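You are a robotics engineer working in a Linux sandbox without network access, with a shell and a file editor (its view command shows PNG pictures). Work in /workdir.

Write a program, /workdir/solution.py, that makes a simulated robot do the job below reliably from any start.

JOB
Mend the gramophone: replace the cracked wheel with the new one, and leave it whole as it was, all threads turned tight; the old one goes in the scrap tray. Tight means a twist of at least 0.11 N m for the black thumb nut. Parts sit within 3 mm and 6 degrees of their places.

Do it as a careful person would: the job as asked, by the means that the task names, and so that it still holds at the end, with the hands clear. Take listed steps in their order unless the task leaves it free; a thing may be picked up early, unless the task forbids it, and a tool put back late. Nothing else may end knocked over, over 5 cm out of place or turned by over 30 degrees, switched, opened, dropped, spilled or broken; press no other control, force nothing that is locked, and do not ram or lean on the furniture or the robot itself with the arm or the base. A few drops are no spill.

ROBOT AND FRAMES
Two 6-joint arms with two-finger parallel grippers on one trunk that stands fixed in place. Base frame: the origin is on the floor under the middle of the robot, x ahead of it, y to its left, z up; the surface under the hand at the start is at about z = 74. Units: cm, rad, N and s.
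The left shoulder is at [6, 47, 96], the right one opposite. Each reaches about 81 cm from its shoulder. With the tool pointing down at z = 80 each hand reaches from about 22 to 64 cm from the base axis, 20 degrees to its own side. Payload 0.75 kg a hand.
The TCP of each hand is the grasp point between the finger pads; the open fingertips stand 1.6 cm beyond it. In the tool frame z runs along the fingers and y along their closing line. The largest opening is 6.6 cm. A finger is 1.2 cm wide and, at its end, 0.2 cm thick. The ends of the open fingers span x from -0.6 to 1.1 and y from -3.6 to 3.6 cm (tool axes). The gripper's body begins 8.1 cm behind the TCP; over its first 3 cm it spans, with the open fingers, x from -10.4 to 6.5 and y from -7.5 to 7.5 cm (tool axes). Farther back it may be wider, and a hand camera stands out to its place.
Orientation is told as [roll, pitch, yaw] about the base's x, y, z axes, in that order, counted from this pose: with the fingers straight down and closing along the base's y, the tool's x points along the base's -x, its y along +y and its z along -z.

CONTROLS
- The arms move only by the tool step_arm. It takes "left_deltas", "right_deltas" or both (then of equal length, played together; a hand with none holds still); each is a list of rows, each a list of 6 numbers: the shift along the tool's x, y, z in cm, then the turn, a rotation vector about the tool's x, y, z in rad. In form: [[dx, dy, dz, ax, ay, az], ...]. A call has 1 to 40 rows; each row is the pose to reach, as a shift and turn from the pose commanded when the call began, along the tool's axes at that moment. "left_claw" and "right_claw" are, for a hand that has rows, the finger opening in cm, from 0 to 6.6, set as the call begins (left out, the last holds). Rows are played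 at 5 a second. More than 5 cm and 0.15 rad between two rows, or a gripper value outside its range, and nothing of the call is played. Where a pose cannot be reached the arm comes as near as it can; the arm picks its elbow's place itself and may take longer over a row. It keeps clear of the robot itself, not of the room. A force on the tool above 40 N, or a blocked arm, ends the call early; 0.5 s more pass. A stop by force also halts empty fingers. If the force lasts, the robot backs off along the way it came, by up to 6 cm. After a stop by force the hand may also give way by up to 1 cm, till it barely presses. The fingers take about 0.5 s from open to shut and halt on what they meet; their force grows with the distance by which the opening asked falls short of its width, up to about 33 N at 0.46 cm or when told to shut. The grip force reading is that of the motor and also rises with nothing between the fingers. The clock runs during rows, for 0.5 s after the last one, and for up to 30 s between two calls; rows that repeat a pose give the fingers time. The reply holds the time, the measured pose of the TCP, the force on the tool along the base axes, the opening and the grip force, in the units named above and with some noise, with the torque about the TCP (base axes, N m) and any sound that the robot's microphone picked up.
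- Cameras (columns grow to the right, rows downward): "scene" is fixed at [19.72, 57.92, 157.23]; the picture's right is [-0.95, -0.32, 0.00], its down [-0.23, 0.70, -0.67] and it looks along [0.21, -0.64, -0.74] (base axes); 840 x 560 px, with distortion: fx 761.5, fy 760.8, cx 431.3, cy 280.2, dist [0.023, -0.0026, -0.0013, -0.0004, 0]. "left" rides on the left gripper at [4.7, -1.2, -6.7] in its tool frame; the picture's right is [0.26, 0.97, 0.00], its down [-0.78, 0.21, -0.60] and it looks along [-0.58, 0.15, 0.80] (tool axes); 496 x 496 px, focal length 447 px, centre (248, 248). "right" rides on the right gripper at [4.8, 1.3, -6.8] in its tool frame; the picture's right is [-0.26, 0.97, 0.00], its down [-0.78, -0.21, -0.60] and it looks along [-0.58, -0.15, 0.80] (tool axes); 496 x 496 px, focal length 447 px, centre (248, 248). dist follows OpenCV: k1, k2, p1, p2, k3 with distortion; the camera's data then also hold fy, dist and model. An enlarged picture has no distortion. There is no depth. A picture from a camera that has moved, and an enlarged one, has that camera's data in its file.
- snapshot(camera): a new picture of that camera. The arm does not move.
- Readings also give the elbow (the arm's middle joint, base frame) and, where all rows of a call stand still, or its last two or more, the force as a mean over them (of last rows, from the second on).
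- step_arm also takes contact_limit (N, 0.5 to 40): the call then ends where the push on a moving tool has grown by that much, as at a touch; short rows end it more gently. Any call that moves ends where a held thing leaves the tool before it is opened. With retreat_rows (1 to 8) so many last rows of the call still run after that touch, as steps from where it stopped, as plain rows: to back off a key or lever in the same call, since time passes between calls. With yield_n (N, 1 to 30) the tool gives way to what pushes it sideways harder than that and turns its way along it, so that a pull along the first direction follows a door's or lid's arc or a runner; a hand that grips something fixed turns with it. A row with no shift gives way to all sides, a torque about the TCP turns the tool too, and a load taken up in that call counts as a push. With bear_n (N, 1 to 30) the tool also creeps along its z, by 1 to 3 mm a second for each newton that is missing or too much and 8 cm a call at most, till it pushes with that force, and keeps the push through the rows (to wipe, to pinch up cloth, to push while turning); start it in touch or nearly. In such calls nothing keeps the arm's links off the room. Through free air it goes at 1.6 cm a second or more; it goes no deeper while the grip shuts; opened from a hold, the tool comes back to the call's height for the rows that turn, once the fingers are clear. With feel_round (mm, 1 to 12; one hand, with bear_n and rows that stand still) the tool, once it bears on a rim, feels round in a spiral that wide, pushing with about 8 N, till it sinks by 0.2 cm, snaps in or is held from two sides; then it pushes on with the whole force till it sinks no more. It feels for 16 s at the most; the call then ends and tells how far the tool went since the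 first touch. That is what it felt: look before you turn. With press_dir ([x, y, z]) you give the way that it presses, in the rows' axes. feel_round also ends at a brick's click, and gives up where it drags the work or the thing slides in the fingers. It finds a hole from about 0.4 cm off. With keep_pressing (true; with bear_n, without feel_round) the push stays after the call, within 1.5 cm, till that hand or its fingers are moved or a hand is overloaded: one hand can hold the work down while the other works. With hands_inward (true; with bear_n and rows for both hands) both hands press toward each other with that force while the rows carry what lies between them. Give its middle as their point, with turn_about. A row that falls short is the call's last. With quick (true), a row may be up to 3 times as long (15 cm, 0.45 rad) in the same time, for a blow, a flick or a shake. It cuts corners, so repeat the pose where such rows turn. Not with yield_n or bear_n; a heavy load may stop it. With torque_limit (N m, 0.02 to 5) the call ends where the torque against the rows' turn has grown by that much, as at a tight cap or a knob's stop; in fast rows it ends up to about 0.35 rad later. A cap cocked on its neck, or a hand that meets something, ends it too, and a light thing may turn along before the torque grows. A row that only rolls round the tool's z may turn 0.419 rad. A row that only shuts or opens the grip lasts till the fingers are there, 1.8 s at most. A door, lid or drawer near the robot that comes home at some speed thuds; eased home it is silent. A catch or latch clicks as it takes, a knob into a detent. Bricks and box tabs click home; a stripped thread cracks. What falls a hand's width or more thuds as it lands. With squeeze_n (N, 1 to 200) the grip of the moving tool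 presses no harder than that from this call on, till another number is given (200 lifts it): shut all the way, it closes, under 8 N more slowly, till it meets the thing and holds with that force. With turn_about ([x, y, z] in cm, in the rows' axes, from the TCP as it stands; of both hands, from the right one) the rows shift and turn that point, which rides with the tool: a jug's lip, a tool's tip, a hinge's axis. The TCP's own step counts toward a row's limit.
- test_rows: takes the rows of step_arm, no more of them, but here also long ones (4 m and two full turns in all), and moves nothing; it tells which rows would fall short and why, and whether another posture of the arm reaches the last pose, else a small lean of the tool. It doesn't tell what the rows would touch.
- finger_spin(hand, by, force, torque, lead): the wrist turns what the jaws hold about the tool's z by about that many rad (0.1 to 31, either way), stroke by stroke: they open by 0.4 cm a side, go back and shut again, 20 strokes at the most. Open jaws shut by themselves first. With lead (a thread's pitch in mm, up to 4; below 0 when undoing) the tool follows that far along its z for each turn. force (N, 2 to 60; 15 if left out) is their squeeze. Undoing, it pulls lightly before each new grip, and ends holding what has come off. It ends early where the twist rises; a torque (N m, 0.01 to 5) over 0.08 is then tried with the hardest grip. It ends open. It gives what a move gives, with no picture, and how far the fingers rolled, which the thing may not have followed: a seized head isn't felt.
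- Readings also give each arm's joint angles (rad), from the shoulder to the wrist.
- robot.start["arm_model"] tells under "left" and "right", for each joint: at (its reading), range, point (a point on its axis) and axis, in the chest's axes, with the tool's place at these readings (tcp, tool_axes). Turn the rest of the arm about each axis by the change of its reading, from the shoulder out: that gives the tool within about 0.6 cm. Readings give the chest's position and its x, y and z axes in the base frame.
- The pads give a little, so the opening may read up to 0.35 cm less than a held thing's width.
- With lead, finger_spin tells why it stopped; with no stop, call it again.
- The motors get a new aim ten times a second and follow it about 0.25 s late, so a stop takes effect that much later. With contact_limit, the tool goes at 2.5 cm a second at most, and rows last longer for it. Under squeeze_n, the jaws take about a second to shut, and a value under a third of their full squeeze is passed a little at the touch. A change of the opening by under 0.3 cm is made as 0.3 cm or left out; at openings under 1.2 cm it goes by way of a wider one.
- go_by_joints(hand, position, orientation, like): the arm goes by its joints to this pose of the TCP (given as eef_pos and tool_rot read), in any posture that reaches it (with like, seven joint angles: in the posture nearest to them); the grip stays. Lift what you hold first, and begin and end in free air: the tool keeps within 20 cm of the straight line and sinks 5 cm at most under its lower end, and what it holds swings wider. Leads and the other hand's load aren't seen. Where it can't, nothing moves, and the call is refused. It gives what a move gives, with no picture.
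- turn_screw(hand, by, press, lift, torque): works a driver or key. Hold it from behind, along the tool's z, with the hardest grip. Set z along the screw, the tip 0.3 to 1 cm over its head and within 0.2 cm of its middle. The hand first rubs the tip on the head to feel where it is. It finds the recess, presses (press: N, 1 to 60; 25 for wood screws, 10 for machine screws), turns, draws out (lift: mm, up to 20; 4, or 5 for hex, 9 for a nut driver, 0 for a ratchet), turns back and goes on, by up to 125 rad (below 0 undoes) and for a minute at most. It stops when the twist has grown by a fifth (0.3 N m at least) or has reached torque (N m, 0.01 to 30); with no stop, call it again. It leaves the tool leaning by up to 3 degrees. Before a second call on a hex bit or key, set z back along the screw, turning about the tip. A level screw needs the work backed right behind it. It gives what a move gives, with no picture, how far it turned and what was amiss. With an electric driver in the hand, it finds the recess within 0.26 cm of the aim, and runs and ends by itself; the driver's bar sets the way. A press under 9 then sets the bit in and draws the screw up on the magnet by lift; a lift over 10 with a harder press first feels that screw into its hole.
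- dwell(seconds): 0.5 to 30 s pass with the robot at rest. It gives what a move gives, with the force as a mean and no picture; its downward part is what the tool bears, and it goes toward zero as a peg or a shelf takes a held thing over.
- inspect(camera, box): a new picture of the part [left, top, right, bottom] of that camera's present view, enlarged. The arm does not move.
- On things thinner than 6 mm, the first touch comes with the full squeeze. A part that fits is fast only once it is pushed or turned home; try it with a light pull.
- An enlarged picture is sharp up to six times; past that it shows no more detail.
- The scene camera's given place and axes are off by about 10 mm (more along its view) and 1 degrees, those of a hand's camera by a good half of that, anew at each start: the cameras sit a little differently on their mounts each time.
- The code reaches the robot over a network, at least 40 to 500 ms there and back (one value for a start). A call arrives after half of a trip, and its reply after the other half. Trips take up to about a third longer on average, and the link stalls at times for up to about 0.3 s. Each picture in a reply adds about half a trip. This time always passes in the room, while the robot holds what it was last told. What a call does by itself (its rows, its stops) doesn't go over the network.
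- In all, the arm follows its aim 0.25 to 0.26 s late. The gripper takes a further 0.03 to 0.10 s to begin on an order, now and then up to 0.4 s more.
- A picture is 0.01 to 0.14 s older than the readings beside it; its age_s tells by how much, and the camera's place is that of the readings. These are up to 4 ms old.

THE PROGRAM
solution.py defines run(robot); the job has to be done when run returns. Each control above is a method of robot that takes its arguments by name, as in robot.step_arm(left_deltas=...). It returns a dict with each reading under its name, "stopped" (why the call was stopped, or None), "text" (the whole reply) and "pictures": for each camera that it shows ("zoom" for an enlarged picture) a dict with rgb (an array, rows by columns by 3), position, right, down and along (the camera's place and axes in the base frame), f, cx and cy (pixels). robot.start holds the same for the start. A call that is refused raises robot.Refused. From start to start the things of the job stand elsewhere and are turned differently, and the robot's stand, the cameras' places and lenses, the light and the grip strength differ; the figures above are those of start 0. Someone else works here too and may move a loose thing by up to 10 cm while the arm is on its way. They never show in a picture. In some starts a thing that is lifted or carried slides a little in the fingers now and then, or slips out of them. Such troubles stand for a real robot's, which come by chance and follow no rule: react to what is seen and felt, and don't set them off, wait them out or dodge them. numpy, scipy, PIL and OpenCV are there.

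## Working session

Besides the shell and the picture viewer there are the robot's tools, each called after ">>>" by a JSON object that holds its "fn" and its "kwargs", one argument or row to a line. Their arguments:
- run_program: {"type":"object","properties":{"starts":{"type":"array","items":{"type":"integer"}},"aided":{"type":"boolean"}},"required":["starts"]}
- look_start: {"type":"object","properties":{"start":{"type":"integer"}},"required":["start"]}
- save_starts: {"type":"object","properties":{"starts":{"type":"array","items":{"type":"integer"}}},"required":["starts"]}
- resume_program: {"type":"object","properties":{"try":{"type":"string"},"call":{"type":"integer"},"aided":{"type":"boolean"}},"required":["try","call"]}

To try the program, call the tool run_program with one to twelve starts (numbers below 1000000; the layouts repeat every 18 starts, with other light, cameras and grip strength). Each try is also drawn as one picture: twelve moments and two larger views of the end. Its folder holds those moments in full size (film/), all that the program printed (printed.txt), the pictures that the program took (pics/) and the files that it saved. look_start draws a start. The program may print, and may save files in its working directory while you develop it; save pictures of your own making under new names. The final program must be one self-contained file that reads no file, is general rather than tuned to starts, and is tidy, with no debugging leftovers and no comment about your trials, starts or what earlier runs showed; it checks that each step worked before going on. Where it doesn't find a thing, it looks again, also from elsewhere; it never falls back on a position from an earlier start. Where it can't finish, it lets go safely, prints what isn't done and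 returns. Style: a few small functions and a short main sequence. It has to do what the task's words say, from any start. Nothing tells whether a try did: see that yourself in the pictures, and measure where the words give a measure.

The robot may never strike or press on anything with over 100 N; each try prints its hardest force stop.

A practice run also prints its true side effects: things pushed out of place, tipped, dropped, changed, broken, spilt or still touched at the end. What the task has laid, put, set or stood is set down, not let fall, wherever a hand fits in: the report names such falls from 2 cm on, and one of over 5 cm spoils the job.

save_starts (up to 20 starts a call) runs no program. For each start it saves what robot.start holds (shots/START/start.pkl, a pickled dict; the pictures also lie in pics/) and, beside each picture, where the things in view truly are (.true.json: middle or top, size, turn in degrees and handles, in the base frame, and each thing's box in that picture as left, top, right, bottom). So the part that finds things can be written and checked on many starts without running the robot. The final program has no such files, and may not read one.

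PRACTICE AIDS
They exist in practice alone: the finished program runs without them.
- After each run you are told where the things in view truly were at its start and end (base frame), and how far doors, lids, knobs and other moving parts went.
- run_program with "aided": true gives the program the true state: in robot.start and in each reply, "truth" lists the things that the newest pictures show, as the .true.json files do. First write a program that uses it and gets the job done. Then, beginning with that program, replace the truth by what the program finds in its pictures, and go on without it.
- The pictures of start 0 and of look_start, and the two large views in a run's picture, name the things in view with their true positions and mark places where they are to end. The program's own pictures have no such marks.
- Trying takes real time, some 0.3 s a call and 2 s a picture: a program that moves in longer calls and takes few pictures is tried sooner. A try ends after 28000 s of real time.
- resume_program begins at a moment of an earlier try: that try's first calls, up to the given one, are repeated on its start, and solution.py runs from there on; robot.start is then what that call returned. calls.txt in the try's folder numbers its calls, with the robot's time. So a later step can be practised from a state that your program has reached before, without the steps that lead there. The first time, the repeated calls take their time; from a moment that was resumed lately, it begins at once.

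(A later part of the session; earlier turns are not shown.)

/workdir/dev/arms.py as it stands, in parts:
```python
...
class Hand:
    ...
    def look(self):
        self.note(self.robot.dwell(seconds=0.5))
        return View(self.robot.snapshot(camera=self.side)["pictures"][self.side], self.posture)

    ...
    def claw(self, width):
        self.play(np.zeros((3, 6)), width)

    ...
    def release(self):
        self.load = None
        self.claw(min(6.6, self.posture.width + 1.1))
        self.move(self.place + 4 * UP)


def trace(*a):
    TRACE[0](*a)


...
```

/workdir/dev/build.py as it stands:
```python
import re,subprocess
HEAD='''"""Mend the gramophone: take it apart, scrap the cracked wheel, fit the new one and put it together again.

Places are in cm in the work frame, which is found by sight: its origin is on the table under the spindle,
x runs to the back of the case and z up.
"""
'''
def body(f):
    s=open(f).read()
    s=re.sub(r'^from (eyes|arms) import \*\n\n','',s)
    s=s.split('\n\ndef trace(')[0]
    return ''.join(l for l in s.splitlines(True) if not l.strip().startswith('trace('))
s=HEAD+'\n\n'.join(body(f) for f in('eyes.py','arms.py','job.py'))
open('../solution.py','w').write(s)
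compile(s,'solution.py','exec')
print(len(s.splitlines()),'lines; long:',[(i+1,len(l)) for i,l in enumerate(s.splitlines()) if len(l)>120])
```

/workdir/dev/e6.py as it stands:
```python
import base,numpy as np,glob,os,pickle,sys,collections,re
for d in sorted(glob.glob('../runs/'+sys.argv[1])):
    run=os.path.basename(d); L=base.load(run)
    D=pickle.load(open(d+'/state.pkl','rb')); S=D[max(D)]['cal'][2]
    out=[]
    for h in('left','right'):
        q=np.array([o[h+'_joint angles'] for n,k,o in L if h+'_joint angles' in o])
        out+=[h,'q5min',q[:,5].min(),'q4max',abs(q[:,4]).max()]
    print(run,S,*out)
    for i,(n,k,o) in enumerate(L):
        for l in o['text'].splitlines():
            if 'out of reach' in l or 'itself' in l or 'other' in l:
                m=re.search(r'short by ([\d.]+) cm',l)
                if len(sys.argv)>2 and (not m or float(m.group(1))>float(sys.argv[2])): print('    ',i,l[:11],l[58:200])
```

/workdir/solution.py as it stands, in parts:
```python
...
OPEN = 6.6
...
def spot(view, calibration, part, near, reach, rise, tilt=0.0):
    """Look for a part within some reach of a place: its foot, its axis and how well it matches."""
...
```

```bash
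cd /workdir/dev; sed -n 420,822p ../solution.py
```

```text
SEARCH = {
    "left": [(-13, 28, 0), (0, 22, 0), (-15, 10, 0), (-15, -8, 0), (0, 34, 0), (-4, 2, 6), (-4, 2, 7.3), (-4, 2, 9.1)],
    "right": [(-9, -26, 0.5), (-15, -18, 0), (-2, -36, 0), (-14, -38, 0), (-2, -26, 0.4)]}
# Where each hand waits, out of the other's way.
ASIDE = {"left": np.array([-12, 22, 17.5]), "right": np.array([-14, -36, 17.5])}


def step_aside(hand):
    hand.travel(ASIDE[hand.side], facing(0))


def calibrate(hand, rough):
    """Learn where a hand and its camera truly are, from pictures of its own fingers and of the gramophone."""
    hand.calibration = rough.copy()
    hand.travel(ASIDE[hand.side], facing(0), claw=5.0)
    wide = hand.look()
    hand.claw(3.5)
    evidence, views = [(finger_misfit, wide), (finger_misfit, hand.look()), (height_misfit, wide)], []
    rough_camera(wide, hand.calibration)
    hand.calibration = fit(evidence, hand.calibration, rough, CALIBRATION_SPREAD)
    for *place, yaw in DECK_LOOKS[hand.side]:
        hand.move(place, facing(yaw), claw=OPEN)
        views.append(hand.look())
        if len(views) == 1:
            rough_deck(views[0], hand.calibration)
        evidence.append((deck_misfit, views[-1]))
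        hand.calibration = fit(evidence, hand.calibration, rough, CALIBRATION_SPREAD)
        require(deck_fits(views, hand.calibration), "the gramophone is not to be made out")
    step_aside(hand)


def choose_parkings(right):
    """Parts wait left of the case; the wheels change hands in front of it, where both arms reach."""
    front = -15.2
    handover = front, right.shoulder[1] + min(52, np.sqrt(max(58 ** 2 - (front - right.shoulder[0]) ** 2, 0)))
    for part, parking in zip(PARTS, ((-12.5, 31), (-12.5, 24.5), (2, 22.5), (-13.5, 18), handover, handover)):
        part.place = part.parking = np.r_[parking, 0]
    NEW.place = np.array(SEARCH["right"][0])


def survey(left, right, lookouts):
    """Find the gramophone, roughly from the next lookout high over the table and then exactly with each hand."""
    for hand, lookout in (right, [28, -26, 105]), (left, next(lookouts)):
        hand.calibration = np.zeros(len(CALIBRATION_SPREAD))
        hand.move(lookout, facing(0), claw=OPEN)
    rough = left.calibration.copy()
    rough[ORIGIN] = left.place[0] + 19, left.place[1] + 1, TABLE_HEIGHT
    rough_deck(left.look(), rough)
    calibrate(left, rough)
    rough[[0, 1, YAW]] = left.calibration[[0, 1, YAW]]
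    calibrate(right, rough)
    choose_parkings(right)


def shift_frame(hand, calibration):
    """Let both hands' work frame follow the gramophone, while the places on the table stay where they are."""
    change = calibration - hand.calibration
    shift, swing = change[ORIGIN] @ turn(calibration[YAW] * UP), turn(change[YAW] * UP)
    for part in PARTS:
        part.place, part.parking = part.place @ swing - shift, part.parking @ swing - shift
    hand.calibration, hand.other.calibration = calibration, hand.other.calibration + change


def locate_gramophone(hand):
    """Look where the gramophone stands now, and return that view."""
    only_on_the_table = np.r_[5, 5, 1e-6, 0.3, [1e-6] * 12]
    for *place, yaw in DECK_LOOKS[hand.side][-1], DECK_LOOKS[hand.side][0]:
        hand.travel(place, facing(yaw), claw=OPEN)
        view, guess = hand.look(), hand.calibration.copy()
        for _ in range(2):
            calibration = fit([(deck_misfit, view)], guess, guess, only_on_the_table)
            if deck_fits([view], calibration):
                shift_frame(hand, calibration)
                return view
            rough_deck(view, guess)
    raise Trouble("the gramophone is not to be made out")


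def on_pin(hand, part):
    """Look whether a part is in its place in the gramophone."""
    view = locate_gramophone(hand)
    return spot(view, hand.calibration, part, part.seat + 0.15 * UP, 0.3, 0.55)[2] > 0.3


def look_for(hand, part, near, reach, yaw=0.0):
    """A part's foot and axis, seen from afar for a wide reach and else from close by; None if it is not there."""
    back, height = (6, 13) if reach > 2 or part is PLATTER else (2, 7)
    place = near + facing(yaw) @ [back, 0, -height - 8 * (part is PLATTER)]
    (hand.travel if reach > 2 else hand.move)(place, facing(yaw), claw=OPEN)
    if hand.side == "right":  # a wheel may lie on the spares board or lean on its edge
        rise, tilt = 0.7, 0.4
    else:
        rise, tilt = 0.04 * part.width if np.linalg.norm(near - part.place) < 1 else 0.5, 0.0
    view = hand.look()
    foot, axis, match = spot(view, hand.calibration, part, near, reach, rise, tilt)
    return (foot, axis) if match > 0.4 and (gap_to_case(foot) < 0.5) == (foot[2] > 3) else None


def gap_to_case(place):
    return np.linalg.norm((np.clip(place, DECK.min(0), DECK.max(0)) - place)[:2])


def grip_yaw(part, foot, axis):
    """The hand faces a part's tilt or what stands next to it, so that the fingers come down where there is room."""
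    neighbours = [other.place - foot for other in PARTS if other is not part
                  and np.linalg.norm(other.place - foot) < other.drums[0][0] + part.width / 2 + 2.7]
    if axis[2] < 0.988:
        ahead = axis
    elif foot[2] > 3:
        ahead = part.seat - foot
    elif abs(foot[0]) < 12.5 and gap_to_case(foot) < (5 if neighbours else 8.7):
        ahead = (0, 1) if abs(foot[1] - DECK[:, 1].mean()) > 12.8 else (1, 0)
    else:
        ahead = neighbours[0] if neighbours else (1, 0)
    return (np.arctan2(ahead[1], ahead[0]) + 2.1) % np.pi - 2.1


def find(hand, part):
    """Look for a loose part where it was, then elsewhere; return its foot and the yaw to grip it at."""
    elsewhere = sorted(np.array(SEARCH[hand.side]), key=lambda patch: np.linalg.norm((patch - part.place)[:2]))
    for near in part.place, *elsewhere:
        rough = look_for(hand, part, near, 12)
        exact = rough and look_for(hand, part, np.r_[rough[0][:2], near[2]], 1.5, grip_yaw(part, *rough))
        if exact:
            foot, axis = exact
            return foot + (axis - UP) / 2, grip_yaw(part, foot, axis)
    raise Trouble(f"the {part.name} is not to be seen")


def find_tray(hand):
    """The middle of the scrap tray's floor, and a view in which the fingers do not hide it."""
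    place, sight = np.array([-10.0, -28, 24]), np.array([15.5, 0, -23.6])
    for _ in range(5):
        hand.travel(place, facing(0), claw=OPEN)
        view = hand.look()
        tray = spot_tray(view, hand.calibration)
        if tray is not None and all(abs(tray - hand.place - sight) < [6, 2.5, 6]):
            return tray, view
        place = place + [-3, -4, 3] if tray is None else tray - sight
    raise Trouble("the scrap tray is not to be seen")


# Handling parts


def grip(hand, part, foot, yaw, lean=0.0):
    """Shut the fingers on a part and check their opening."""
    axes = facing(yaw, lean)
    goal = foot + (part.grip - FINGERTIP) * UP - axes @ [0.2 + lean, 0, FINGERTIP]
    hand.settle(goal + 2.3 * UP, axes, 0.35, claw=min(OPEN, part.width + 1.6))
    hand.settle(goal, axes, 0.16, speed=1.5)
    require(hand.place[2] < goal[2] + 0.5, f"the fingers do not get down beside the {part.name}")
    hand.claw(0)
    hand.hold, hand.lean = (foot - hand.place) @ hand.axes * [1, 0, 1], lean
    require(abs(hand.posture.width - part.width) < 0.25, f"the fingers missed the {part.name}")


def pick_up(hand, part, lean=0.0):
    """Find a loose part and take hold of it, leaning away from the case if it lies at a wall."""
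    foot, yaw = find(hand, part)
    grip(hand, part, foot, yaw, 0.4 if foot[2] < 3 and gap_to_case(foot) < 4 - part.width / 3 else lean)
    hand.load = part


def set_down(hand, foot):
    """Carry the held part to a place, lower it till it stands and let go."""
    part, axes = hand.load, facing(0, hand.lean)
    goal = foot - axes @ hand.hold
    hand.travel(goal + 1.5 * UP, axes)
    hand.settle(goal + 1.0 * UP, axes, 0.6)
    hand.lower(goal[2] - 0.6)
    part.place = hand.place + hand.axes @ hand.hold
    hand.release()


def put_on(hand):
    """Lower the held part over its pin, feeling round wider and wider while it does not sink."""
    part, axes = hand.load, facing(hand.load.yaw)
    home = part.seat - axes @ hand.hold
    touch = home + (part.entry - part.seat[2]) * UP
    bottom, widest = (touch[2] - 0.15, 0.7) if part is NUT else (home[2] + 0.35, 1.1)
    hand.travel(touch + 1.5 * UP, axes)
    hand.settle(touch + 0.3 * UP, axes, 0.13, speed=1)
    circle, lowest, off_motor_shaft = 0.4, touch, [0, 0.2 * (part is NEW), 0]
    while circle < widest and hand.place[2] > bottom:
        height = max(hand.place[2] - 0.9 * (hand.push < 3), bottom - 0.35)
        hand.move(np.r_[lowest[:2], height], axes, speed=0.4, circle=circle)
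        if hand.place[2] < lowest[2] - 0.35:
            circle, lowest = 0.25, hand.place + off_motor_shaft
        else:
            circle += 0.2
    require(part is NUT or hand.place[2] < (3 * bottom + touch[2]) / 4, f"the {part.name} does not go onto its pin")


# The thumb nut

STROKE = 5.7  # rad that the wrist rolls with one grip
RISE_PER_STROKE = 0.1 * STROKE / (2 * np.pi)
TIGHT = 0.28  # N m as read: the 0.11 that is asked, the wrist's own friction and a margin


def regrip_nut(hand, rise, yaw):
    """Open, roll the wrist round to a yaw counted from the arm's heading, and centre on the nut again."""
    x, y, _ = -hand.axes[:, 0]
    heading = hand.heading(NUT.seat)
    hand.roll((np.arctan2(y, x) - heading + np.pi) % (2 * np.pi) - np.pi - yaw, claw=4.4)
    axes = facing(heading + yaw)
    hand.settle(NUT.seat + rise * UP - axes @ [0.1, 0, NUT.grip], axes, 0.18)


def unscrew(hand):
    """Undo the nut stroke by stroke till a light pull lifts it off."""
    hand.travel(NUT.seat + 4.5 * UP, facing(hand.heading(NUT.seat)), claw=4.4)
    regrip_nut(hand, 2.3, -STROKE / 2)
    for rise in np.minimum(np.arange(12) * RISE_PER_STROKE, 0.65):
        regrip_nut(hand, rise, -STROKE / 2)
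        hand.hold, hand.lean = (NUT.seat + rise * UP - hand.place) @ hand.axes * [1, 0, 1], 0.0
        hand.roll(-STROKE, claw=0)
        require(hand.posture.width > NUT.width - 0.2, "the fingers are off the thumb nut's middle")
        if rise > 0.5 and hand.pull(5, 0.3):
            hand.load = NUT
            hand.move(hand.place + 2 * UP)
            hand.roll(STROKE / 2 + hand.heading(NUT.seat))
            return
    raise Trouble("the thumb nut does not come off")


def start_thread(hand):
    """Give the held nut half a turn on the spindle and try it with a light pull."""
    angle = STROKE / 2 - hand.heading(NUT.seat)
    hand.lower(hand.place[2] - 0.4)
    hand.roll(angle, step=0.22, torque_limit=0.15)
    if hand.pull(5, 0.3):
        hand.roll(-angle)
        raise Trouble("the thread did not take")
    hand.load = None


def tighten(hand):
    """Turn the nut on in small steps and tell whether it became tight."""
    regrip_nut(hand, 0, 0)
    for _ in range(16):
        hand.roll(0.05, claw=0)
        if hand.twist > 1.25 * TIGHT:
            break
    return hand.twist > TIGHT


def screw_down(hand):
    """Do the nut up stroke by stroke till the twist rises, and tighten it."""
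    for rise in np.maximum(0.6 - np.arange(12) * RISE_PER_STROKE, 0):
        regrip_nut(hand, rise, STROKE / 2)
        hand.roll(STROKE, claw=0, step=0.22, torque_limit=0.15)
        require(hand.posture.width > NUT.width - 0.2, "the fingers are off the thumb nut's middle")
        if hand.stopped and tighten(hand):
            print(f"The thumb nut is tight: the wrist reads {hand.twist} N m.")
            hand.release()
            return
    raise Trouble("the thumb nut does not get tight")


# The wheel's cap


def pull_cap(hand):
    """Pull the gripped cap off its stud while the other hand holds the gramophone down."""
    helper, corner = hand.other, np.array([-8.3, -7.0, 7.0])
    lean = np.interp(np.linalg.norm((corner - helper.shoulder)[:2]), [58, 70], [0.6, 0.8])  # keeps the wrist bent
    axes = facing(helper.heading(corner), lean) @ turn(-np.pi / 2 * UP)
    ready = corner + 2 * UP - 15 * axes[:, 2]
    helper.move(ready, axes, claw=0)
    helper.settle(corner + 1.5 * UP, axes, 0.3)
    helper.move(corner, axes, speed=0.7)
    depth = 0
    while helper.push < 20 and depth < 6:
        helper.press(1.0)
        depth += 1
    came_off = helper.push > 10 and hand.pull(34, 0.8)
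    helper.press(-depth - 1)
    helper.move(ready, axes)
    helper.move(ASIDE[helper.side], facing(0), claw=OPEN)
    require(came_off and hand.posture.width > CAP.width / 2, "the cap does not come off")


def press_cap(hand):
    """Press the cap home with the shut fingertips; if no snap is heard, try it with a light pull."""
    axes = facing(CAP.yaw)
    top = CAP.seat + 1.45 * UP - axes @ [0.32, 0, FINGERTIP]
    hand.claw(0)
    hand.settle(top + 0.4 * UP, axes, 0.13, speed=1)
    hand.move(top - 0.3 * UP, axes, speed=0.4)
    depth = 0
    while hand.push < 31 and depth < 5 and "snap" not in hand.heard:
        hand.press(0.6)
        depth += 0.6
    hand.press(-depth - 1)
    hand.move(hand.place + 3 * UP, axes)
    if "snap" not in hand.heard:
        grip(hand, CAP, CAP.seat, CAP.yaw)
        hand.load = CAP if hand.pull(4, 0.3) else None
        require(not hand.load, "the cap does not snap home")
        hand.release()


# The job


def take_off(hand, part):
    """Take a part off the gramophone and put it aside."""
    if not on_pin(hand, part):
        pick_up(hand, part)
    elif part is NUT:
        unscrew(hand)
    else:
        hand.travel(part.seat + (part.grip + 3) * UP, facing(part.yaw))
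        grip(hand, part, part.seat, part.yaw)
        if part is CAP:
            pull_cap(hand)
        hand.load = part
        hand.move(np.r_[hand.place[:2], part.entry + part.grip + 2], speed=1.2)
    set_down(hand, part.parking)


def scrap_old_wheel(hand):
    """Lay the cracked wheel in the scrap tray and see that it lies there."""
    step_aside(hand.other)
    tray, _ = find_tray(hand)
    pick_up(hand, OLD, lean=0.4)  # a leaning hand reaches farther
    set_down(hand, tray)
    tray, view = find_tray(hand)
    require(spot(view, hand.calibration, OLD, tray, 3.5, 0.7)[2] > 0.3, "the cracked wheel is not in the scrap tray")


def fetch_new_wheel(hand):
    """Bring the new wheel within reach of the other hand."""
    pick_up(hand, NEW)
    set_down(hand, NEW.parking)
    NEW.place[2] = 0
    step_aside(hand)


def mount(hand, part):
    """Put a part in its place in the gramophone and make it fast."""
    if not on_pin(hand, part):
        pick_up(hand, part)
        if hand.lean:
            set_down(hand, part.parking)
            pick_up(hand, part)
        hand.heard = ""
        put_on(hand)
        if part is NUT:
            start_thread(hand)
        else:
            hand.release()
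    elif part in (CAP, NUT):
        hand.travel(part.seat + 6 * UP, facing(part.yaw))
    if part is CAP and "snap" not in hand.heard:
        press_cap(hand)
    if part is NUT:
        screw_down(hand)
    require(on_pin(hand, part), f"the {part.name} is not in its place")


def let_go(hand):
    """Put down what a hand carries, open it and take it aside."""
    if hand.load:
        set_down(hand, hand.load.parking)
    elif hand.place[2] < CLEAR - 1:
        hand.release()
    if hand.calibration.any():
        step_aside(hand)


def plan(left, right):
    """The steps of the job in their order, each with its name."""
    left.other, right.other = right, left
    lookouts = cycle([(28, 14, 108), (30, 24, 108), (28, 6, 106), (36, 16, 104)])
    return [("find the gramophone", partial(survey, left, right, lookouts)),
            *((f"take the {p.name} off", partial(take_off, left, p)) for p in (NUT, SPACER, PLATTER, CAP, OLD)),
            ("put the cracked wheel in the scrap tray", partial(scrap_old_wheel, right)),
            ("fetch the new wheel", partial(fetch_new_wheel, right)),
            *((f"fit the {p.name}", partial(mount, left, p)) for p in (NEW, CAP, PLATTER, SPACER, NUT))]


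def succeeds(robot, step, hands=(), tries=4):
    """Try a step till it works, letting go with the hands after each trouble."""
    for _ in range(tries):
        try:
            step()
            return True
        except (Trouble, robot.Refused) as trouble:
            print("Trouble:", trouble)
            for hand in hands:
                succeeds(robot, partial(let_go, hand), tries=2)
    return False


def run(robot):
    hands = Hand(robot, "left"), Hand(robot, "right")
    steps = plan(*hands) + [("take the hands clear", partial(step_aside, hands[0]))]
    while steps and succeeds(robot, steps[0][1], hands):
        steps.pop(0)
    print("Not done: " + "; ".join(name for name, _ in steps) if steps else "The gramophone is mended.")
```

```bash
cd /workdir/dev; python e6.py '037_*' 0 2>&1 | tail -20; for s in 203 204 211; do echo == $s; cat ../runs/037_start$s/printed.txt | head -20; done; grep -n -i -B6 -A6 "missed" ../runs/037_start204/trace.txt | cut -c1-200 | head -60
```

```text
037_start200 [48.5 15.5 74. ] left q5min 0.398 q4max 0.07 right q5min 0.339 q4max 0.398
     237 right hand   row 5 (row 5: the arm is stretched; short by 0.5 cm and 0.0 rad)
037_start202 [43.5 15.5 74. ] left q5min 0.394 q4max 0.047 right q5min 0.318 q4max 0.445
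037_start203 [43.5 10.5 74. ] left q5min 0.335 q4max 0.101 right q5min 0.257 q4max 0.548
037_start204 [43.5 15.5 74. ] left q5min 0.412 q4max 0.077 right q5min 0.311 q4max 0.511
037_start205 [53.5 15.5 74. ] left q5min 0.656 q4max 0.098 right q5min 0.321 q4max 0.456
     130 left hand o row 1 (row 1: the arm is stretched; short by 0.7 cm and 0.0 rad)
     335 left hand o row 8 (row 8: the arm is stretched; short by 1.0 cm and 0.0 rad)
037_start206 [48.5 15.5 74. ] left q5min 0.548 q4max 0.023 right q5min 0.295 q4max 0.438
037_start207 [43.5 10.5 74. ] left q5min 0.396 q4max 0.038 right q5min 0.265 q4max 0.515
037_start208 [48.5 10.5 74. ] left q5min 0.476 q4max 0.047 right q5min 0.291 q4max 0.471
037_start209 [43.4 15.6 74. ] left q5min 0.4 q4max 0.213 right q5min 0.274 q4max 0.447
037_start210 [43.5 10.5 74. ] left q5min 0.379 q4max 0.113 right q5min 0.286 q4max 0.487
037_start211 [43.5 20.6 74. ] left q5min 0.4 q4max 0.07 right q5min 0.325 q4max 0.414
037_start215 [48.5 20.5 74. ] left q5min 0.536 q4max 0.093 right q5min 0.298 q4max 0.45
== 203
305 Trouble: the platter slipped out of the fingers
423 The thumb nut is tight: the wrist reads 0.48 N m.
end 428 867.4
== 204
100 Trouble: the fingers missed the spacer
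432 The thumb nut is tight: the wrist reads 0.48 N m.
end 437 869.7
== 211
398 Trouble: the thread did not take
464 The thumb nut is tight: the wrist reads 0.64 N m.
end 469 932.5
16-82 pull [ 0.14 -0.06 15.03] 0.75 F[ 3.3 -2.2 -1.8] Tz-0.03 w2.68  
17-88 down thumb nut est [-0.1   0.11 -0.4 ] F[-2.5  1.2 12. ] Tz0.01 w2.68  
18-== 2 take the spacer off call 90 t 171.8
19-94 deck [ 0.01 -0.   -0.    0.  ] [43.5 15.5 74. ]
20-94 find spacer [ 0.01  0.2  10.95] err [0.01 0.2  0.35] 0 0 0.72
21-100 take spacer est [ 0.   -0.05  0.  ] F[ 0.5 -1.   0.1] Tz0.02 w3.54  
22:100 Trouble: the fingers missed the spacer
23-107 deck [-0.03  0.02 -0.   -0.  ] [43.5 15.5 74. ]
24-107 find spacer [ 0.05  0.09 10.86] err [0.05 0.09 0.26] 0 0 0.74
25-113 take spacer est [-0. -0.  0.] F[ 4.4 -3.5  5.1] Tz0.0 w2.28  
26-118 down spacer est [-0.09  0.27 -0.39] F[-3.5  2.5 15.7] Tz-0.01 w2.28  
27-== 3 take the platter off call 120 t 225.8
28-124 deck [ 0.01 -0.02 -0.    0.  ] [43.5 15.5 74. ]
```

```bash
cd /workdir; sed -n 92,114p runs/037_start204/calls.txt | cut -c1-220; echo; for d in runs/037_*; do echo $d; grep -E " find " $d/trace.txt | awk '{print $NF}' | tr '\n' ' '; echo; done; grep -B4 -A10 "slipped" runs/037_start203/trace.txt | cut -c1-200
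```

```text
92 177.2 s step_arm
93 178.4 s dwell
94 178.5 s snapshot
95 182.8 s step_arm
96 184.1 s step_arm
97 185.3 s step_arm
98 186.7 s step_arm
99 188.0 s step_arm
100 189.2 s step_arm
101 190.7 s step_arm
102 192.1 s step_arm
103 194.9 s step_arm
104 196.2 s step_arm
105 199.8 s step_arm
106 200.9 s dwell
107 201.0 s snapshot
108 205.4 s step_arm
109 206.6 s step_arm
110 207.8 s step_arm
111 209.3 s step_arm
112 210.5 s step_arm
113 212.0 s step_arm
114 213.8 s step_arm

runs/037_start200
0.0 0.53 0.74 0.78 0.85 0.56 0.71 0.68 0.84 0.9 0.88 0.0 0.89 0.83 0.88 0.0 0.77 0.07 0.35 0.76 0.77 0.87 0.11 0.77 0.79 0.8 -0.0 0.88 0.88 0.74 0.1 0.81 0.76 0.58 
runs/037_start202
0.0 0.52 0.73 0.75 0.82 0.61 0.63 0.66 0.83 0.86 0.84 0.0 0.89 0.86 0.87 0.0 0.74 0.74 0.86 0.14 0.72 0.74 0.74 -0.0 0.87 0.89 0.73 0.1 0.82 0.75 0.53 
runs/037_start203
0.0 0.6 0.72 0.78 0.83 0.62 0.68 0.64 0.83 0.78 0.79 0.0 0.88 0.84 0.84 0.0 0.76 0.74 0.86 0.12 0.7 0.69 0.14 0.68 0.7 0.77 -0.0 0.87 0.89 0.74 0.11 0.82 0.74 0.6 
runs/037_start204
0.0 0.53 0.72 0.74 0.79 0.81 0.61 0.66 0.63 0.83 0.87 0.81 0.0 0.89 0.87 0.86 0.0 0.76 0.74 0.85 0.12 0.72 0.74 0.73 -0.0 0.87 0.88 0.71 0.12 0.82 0.76 0.5 
runs/037_start205
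0.0 0.54 0.75 0.85 0.84 0.54 0.7 0.68 0.84 0.88 0.86 0.0 0.89 0.87 0.89 0.0 0.78 0.75 0.86 0.13 0.71 0.75 0.82 -0.0 0.88 0.88 0.75 0.06 0.79 0.72 0.5 
runs/037_start206
0.0 0.6 0.74 0.8 0.82 0.58 0.7 0.7 0.84 0.89 0.86 0.0 0.89 0.87 0.87 0.0 0.76 0.71 0.85 0.11 0.76 0.75 0.78 0.0 0.88 0.89 0.74 0.13 0.8 0.74 0.6 
runs/037_start207
0.0 0.55 0.7 0.72 0.8 0.55 0.66 0.65 0.83 0.84 0.85 0.0 0.88 0.86 0.7 0.0 0.75 0.74 0.84 0.12 0.76 0.75 0.71 -0.0 0.88 0.89 0.68 0.1 0.83 0.77 0.56 
runs/037_start208
0.0 0.63 0.72 0.75 0.82 0.62 0.73 0.69 0.84 0.64 0.86 0.0 0.89 0.87 0.87 0.0 0.76 0.1 0.71 0.7 0.86 0.12 0.77 0.77 0.77 -0.0 0.9 0.89 0.74 0.11 0.82 0.74 0.62 
runs/037_start209
0.0 0.51 0.73 0.83 0.82 0.56 0.68 0.66 0.84 0.88 0.85 0.0 0.87 0.79 0.82 0.0 0.78 0.73 0.86 0.11 0.66 0.67 0.76 -0.0 0.86 0.87 0.7 0.12 0.8 0.73 0.48 
runs/037_start210
0.0 0.52 0.74 0.71 0.62 0.47 0.73 0.67 0.85 0.69 0.84 0.0 0.88 0.87 0.72 0.0 0.78 0.76 0.85 0.1 0.8 0.79 0.73 0.0 0.88 0.9 0.72 0.11 0.84 0.78 0.52 
runs/037_start211
0.0 0.47 0.73 0.83 0.8 0.56 0.68 0.66 0.81 0.86 0.85 0.0 0.89 0.87 0.85 0.0 0.77 0.74 0.86 0.14 0.71 0.73 0.83 -0.0 0.85 0.85 0.72 0.06 0.79 0.72 0.08 0.8 0.74 0.42 
runs/037_start215
0.0 0.54 0.76 0.84 0.82 0.57 0.7 0.7 0.85 0.84 0.86 0.0 0.9 0.86 0.89 0.0 0.8 0.74 0.87 0.11 0.71 0.73 0.79 -0.0 0.88 0.87 0.76 0.12 0.79 0.73 0.56 
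294 find platter [0.29 0.16 7.3 ] err [ -1.41 -22.34   7.3 ] 0 0 0.12
297 find platter [ 1.88 22.55  0.04] err [0.18 0.05 0.04] 0 0 0.7
300 find platter [ 1.89 22.55  0.04] err [0.19 0.05 0.04] 0 0 0.69
304 take platter est [0.  0.1 0. ] F[-0.9  0.3 -0.3] Tz0.0 w3.54  
305 Trouble: the platter slipped out of the fingers
312 deck [-0.  0. -0.  0.] [43.5 10.5 74. ]
312 find platter [0.3 0.1 7.3] err [ -1.  -22.4   7.3] 0 0 0.14
315 find platter [ 1.56 22.53 -0.1 ] err [ 0.26  0.03 -0.1 ] 0 0 0.68
318 find platter [ 1.56 22.51 -0.1 ] err [ 0.26  0.01 -0.1 ] 0 0 0.7
323 take platter est [-0.   -0.03  0.  ] F[ 2.1 -0.8  0.4] Tz0.05 w3.54  
329 over platter est [-0.    0.04  4.39] true [ 0.  -0.1  4.5] 0 F[-4.6  4.3 -3.2] Tz0.01 w3.54  
331 probe platter est [-0.06 -0.01  3.17] 0.93 F[ 1.2 -0.8 -3. ] Tz0.01 w3.54  
332 probe platter est [ 0.02 -0.    2.45] 1.65 F[ 0.4  0.5 -2.6] Tz0.02 w3.54  
333 probe platter est [-0.04  0.1   1.46] 2.64 F[-1.8  2.7 -3.2] Tz0.06 w3.54  
334 probe platter est [-0.02  0.07  0.48] 3.61 F[-1.3  1.3 -4.1] Tz0.05 w3.54  
```

```bash
cd /workdir/dev; grep -n "trace" eyes.py arms.py job.py; cat wrap.py | head -80
```

```text
arms.py:38:        trace("reply", self, reply)
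arms.py:128:            trace("pull", self, self.place[2] - height)
arms.py:143:def trace(*a):
job.py:39:    trace("cal", hand, evidence)
job.py:84:                trace("deck", hand, calibration[:4] - hand.calibration[:4])
job.py:94:    trace("find", hand, part, view, *spot(view, hand.calibration, part, part.seat + 0.15 * UP, 0.3, 0.55))
job.py:109:    trace("find", hand, part, view, foot, axis, match)
job.py:151:        trace("tray", hand, tray)
job.py:170:    trace("take", hand, part, foot, hand.hold)
job.py:188:    trace("down", hand, part, foot, hand.hold)
job.py:201:    trace("over", hand, part, part.seat, hand.hold)
job.py:206:        trace("probe", hand, part, part.seat, hand.hold, touch[2] - hand.place[2])
job.py:238:        trace("stroke", hand, NUT, NUT.seat, hand.hold)
job.py:253:    trace("stroke", hand, NUT, NUT.seat, hand.hold)
job.py:265:        trace("tight", hand, NUT, NUT.seat, np.array([0.1, 0, NUT.grip]))
job.py:276:        trace("stroke", hand, NUT, NUT.seat, np.array([0.1, 0, NUT.grip]))
job.py:301:    trace("hold", helper, depth)
job.py:320:        trace("press", hand, CAP, CAP.seat, np.array([0.32, 0, 2.8]))
job.py:356:    trace("find", hand, OLD, view, *spot(view, hand.calibration, OLD, tray, 3.5, 0.7))
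import job,arms,pickle,traceback,time
from job import *
from base import Log
np.set_printoptions(precision=2,suppress=True,linewidth=200)
G={}; PARTS=NUT,SPACER,PLATTER,CAP,OLD,NEW
NAMES={'thumb nut':'thumb nut','spacer':'spacer','platter':'platter','cap':' cap','cracked wheel':'cracked','new wheel':'new wheel'}
def truth(name):
    for t in G['rb'].truth:
        if name in t['name'] and 'centre' in t and 'goal' not in t['name']: return np.array(t['centre'])-G['S']-UP*t['size'][2]/2,t['tilt']
    return np.full(3,np.nan),-1
class TLog(Log):
    truth=[]
    def snapshot(s,**k):
        o=Log.__getattr__(s,'snapshot')(**k); s.truth=o.get('truth',[])
        for t in s.truth:
            if 'portable' in t['name']: G['S']=np.r_[t['centre'][:2],74]+[0,2.5,0]
        return o
def extra(h):
    r=h.reply; return f"F{np.array(r[h.side+'_force'])} Tz{r[h.side+'_ft_torque'][2]} w{h.posture.width} {r['stopped'] or ''} {[l for l in r['text'].splitlines() if 'heard' in l] or ''}"
def out(*o): print(*o,file=G['f'],flush=True)
def trace(what,h,*a):
    if what=='reply': h.reply=a[0]; return
    rb=G['rb']; o=[rb.n,what]
    if what=='cal':
        c=h.calibration; r=[m(v,c,3)(c) for m,v in a[0]]; o+=[h.side,np.degrees(c[3:10]).round(1),c[10:13],[len(x) for x in r],np.array([np.median(abs(x)) if len(x) else 9 for x in r]).round(1)]
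    elif what=='find':
        part,v,f,ax,m=a; t,tilt=truth(NAMES[part.name]); o+=[part.name,f,'err',f-t,round(np.degrees(np.arccos(ax[2]))),tilt,round(m,2)]
        G.setdefault('finds',[]).append((rb.n,h.side,part.name,h.calibration.copy(),f,ax,m,t)); pickle.dump(G['finds'],open('finds.pkl','wb'))
    elif what=='deck': o+=[a[0],G.get('S')]
    elif a and isinstance(a[0],Part):
        part,seat,hold=a[:3]; est=h.place+h.axes@hold; o+=[part.name,'est',est-seat]
        if what in G['peek']:
            rb.snapshot(camera=h.side); t,tilt=truth(NAMES[part.name]); o+=['true',t-seat,tilt]
        o+=[*np.round(a[3:],2),extra(h)]
    else:
        if what=='hold' and 'hold' in G['peek']: rb.snapshot(camera='scene'); rb.snapshot(camera='right')
        o+=[h.place,*[x if x is None else np.round(x,2) for x in a],extra(h)]
    out(*o)
arms.TRACE[0]=trace
def inject(rng):
    real=Hand.play
    def play(self,rows,claw=None,**o):
        rows=np.array(rows,float); d=np.linalg.norm(rows[:,:3],axis=1); part=self.load
        if part and G.get('left') and d[-1]>2.5:
            if d[-1]>G['left']:
                k=int(np.argmax(d>=G['left'])); G['left']=None
                if k: real(self,rows[:k],claw,**o)
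                self.load=None; real(self,rows[:2],min(6.6,part.width+1.2)); self.load=part
                G['rb'].dwell(seconds=1); G['rb'].snapshot(camera=self.side); a=truth(NAMES[part.name])
                if a[1]<0: G['rb'].snapshot(camera='scene'); a=truth(NAMES[part.name])
                out(G['rb'].n,'DROP',part.name,self.place,*a)
                return real(self,np.zeros((3,6)),0)
            G['left']-=d[-1]
        return real(self,rows,claw,**o)
    Hand.play=play
def main(robot,first=0,last=12,state=None,peek=(),tries=4,cheat=False,drops=0,quiet=False):
    rng=np.random.default_rng(int(abs(sum(robot.start['left_eef_pos'])*100)))
    if drops: inject(rng)
    if cheat:
        real=job.on_pin
        def on_pin(h,p):
            a=real(h,p); t,_=truth(NAMES[p.name]); b=bool(np.linalg.norm((t-p.seat)[:2])<.8); out('  on_pin',a,b); return b
        job.on_pin=on_pin
    rb=G['rb']=TLog(robot); G['peek']=peek; G['f']=open('trace.txt','w'); hands=Hand(rb,'left'),Hand(rb,'right'); steps=plan(*hands)
    job.print=lambda *a:(quiet or print(rb.n,*a),out(rb.n,*a))
    if state:
        d=pickle.load(open(f'/workdir/runs/{state}/state.pkl','rb'))[first]; hands[0].calibration,hands[1].calibration,S=d['cal']
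        for p,(a,b) in zip(PARTS,d['parts']): p.place,p.parking=a,b
        if S is not None: G['S']=S
    D={}
    for i in range(first,last+1):
        D[i]=pickle.loads(pickle.dumps(dict(cal=(hands[0].calibration,hands[1].calibration,G.get('S')),parts=[(p.place,p.parking) for p in PARTS]))); pickle.dump(D,open('state.pkl','wb'))
        out('==',i,steps[i][0],'call',rb.n,'t',rb.last['t'])
        G['left']=(drops.get(i) if isinstance(drops,dict) else rng.uniform(3,32) if rng.random()<drops else None)
        try:
            if not succeeds(rb,steps[i][1],hands,tries): print('FAILED',steps[i][0]); break
        except Exception: print(traceback.format_exc()[-700:]); break
    print('end',rb.n,rb.last['t'])
```

```bash
cd /workdir; grep -h -o "heard[^]]*" runs/03[037]_*/trace.txt 2>/dev/null | sed 's/[0-9.]\+/N/g' | sort | uniq -c | sort -rn | head -20; tail -22 runs/037_start211/trace.txt | cut -c1-190; grep -h "wrist reads" runs/030_*/printed.txt runs/037_*/printed.txt | grep -o "[0-9.]* N m" | tr '\n' ' '; ls runs/037_start211
```

```text
     16 heard: pop'
     13 heard: snap'
426 over thumb nut est [-0.01  0.03  1.25] true [-0.2   0.1   1.15] 1 F[-1.3  0.2 -0.1] Tz0.01 w2.63  
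428 probe thumb nut est [ 0.04 -0.07  0.72] 0.13 F[-3.1  1.2  0.1] Tz0.07 w2.63  
429 probe thumb nut est [ 0.05 -0.07  0.62] 0.23 F[ 2.8 -2.4  7.7] Tz0.0 w2.63  
431 stroke thumb nut est [ 0.12 -0.07  0.55] F[-11.6   6.6  13.8] Tz0.12 w2.63  
432 pull [-0.17  0.03 14.3 ] -0.0 F[-10.4   7.   11.2] Tz0.02 w2.63  
433 pull [-0.18  0.03 14.3 ] -0.0 F[-9.9  5.9  8.1] Tz0.1 w2.63  
434 pull [-0.18  0.03 14.31] 0.0 F[-6.4  3.7  5.2] Tz0.07 w2.63  
435 pull [-0.18  0.02 14.31] 0.0 F[-6.2  3.   1.8] Tz0.08 w2.63  
436 pull [-0.19  0.02 14.31] 0.0 F[-5.7  2.2 -1.1] Tz0.04 w2.63  
437 pull [-0.19  0.02 14.31] 0.0 F[-6.7  3.2 -5.3] Tz0.05 w2.63  
442 stroke thumb nut est [ 0.09 -0.07  0.64] F[ 3.4 -1.6  3.3] Tz0.08 w2.63  
445 stroke thumb nut est [-0.18  0.02  0.49] F[ 0.6 -0.5  3.8] Tz0.06 w2.66  
448 stroke thumb nut est [-0.09  0.03  0.32] F[ 1.3 -1.6  0.2] Tz0.1 w2.66  
451 stroke thumb nut est [-0.01 -0.04  0.26] F[ 2.4 -1.7 -0.9] Tz0.06 w2.7  
455 stroke thumb nut est [ 0.15 -0.06  0.17] F[-0.5 -0.8 -0.1] Tz0.04 w2.7  
458 stroke thumb nut est [-0.06  0.02  0.1 ] F[ 0.5 -1.2  0.1] Tz-0.18 w2.7 stopped in row 29 (left hand): the torque grew by the amount asked; the commanded pose is now the measured one 
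462 tight thumb nut est [-0.08  0.08 -0.12] F[-0.8  0.2  1. ] Tz0.27 w2.66  
463 tight thumb nut est [-0.08  0.08 -0.12] F[-3.6  1.6  0.1] Tz0.35 w2.66  
464 tight thumb nut est [-0.11  0.08 -0.14] F[-5.4  2.8  0.2] Tz0.64 w2.66  
464 The thumb nut is tight: the wrist reads 0.64 N m.
469 deck [-0.08  0.09 -0.    0.  ] [43.4 20.6 74. ]
469 find thumb nut [ 0.18 -0.3  11.73] err [ 0.18 -0.3  -0.17] 0 0 0.42
0.49 N m 0.38 N m 0.48 N m 0.48 N m 0.59 N m 0.4 N m 0.43 N m 0.41 N m 0.36 N m 0.51 N m 0.64 N m 0.41 N m calls.txt
film
film.png
finds.pkl
log.pkl
pics
printed.txt
solution.py
state.pkl
trace.txt
```

```bash
cd /workdir/dev; python - <<'E'
s=open('job.py').read()
a='''    view = hand.look()
    foot, axis, match = spot(view, hand.calibration, part, near, reach, rise, tilt)
    trace("find", hand, part, view, foot, axis, match)
'''
b='''    foot, axis, match = spot(hand.look(), hand.calibration, part, near, reach, rise, tilt)
    trace("find", hand, part, None, foot, axis, match)
'''
assert a in s; open('job.py','w').write(s.replace(a,b))
s=open('arms.py').read()
a='self.claw(min(6.6, self.posture.width + 1.1))'
assert a in s; open('arms.py','w').write(s.replace(a,'self.claw(min(OPEN, self.posture.width + 1.1))'))
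E
python build.py; grep -n -i -E "trace|open\(|pickle|truth|start [0-9]|trial|debug" ../solution.py; python -m pyflakes ../solution.py 2>&1 | head; cd ..; python -c "import solution; print('ok')"; cp solution.py dev/solution_v2.py; md5sum solution.py
```

```text
821 lines; long: []
python3.13: No module named pyflakes
ok
40eb8f22779486c38c028b94091284d1  solution.py
```

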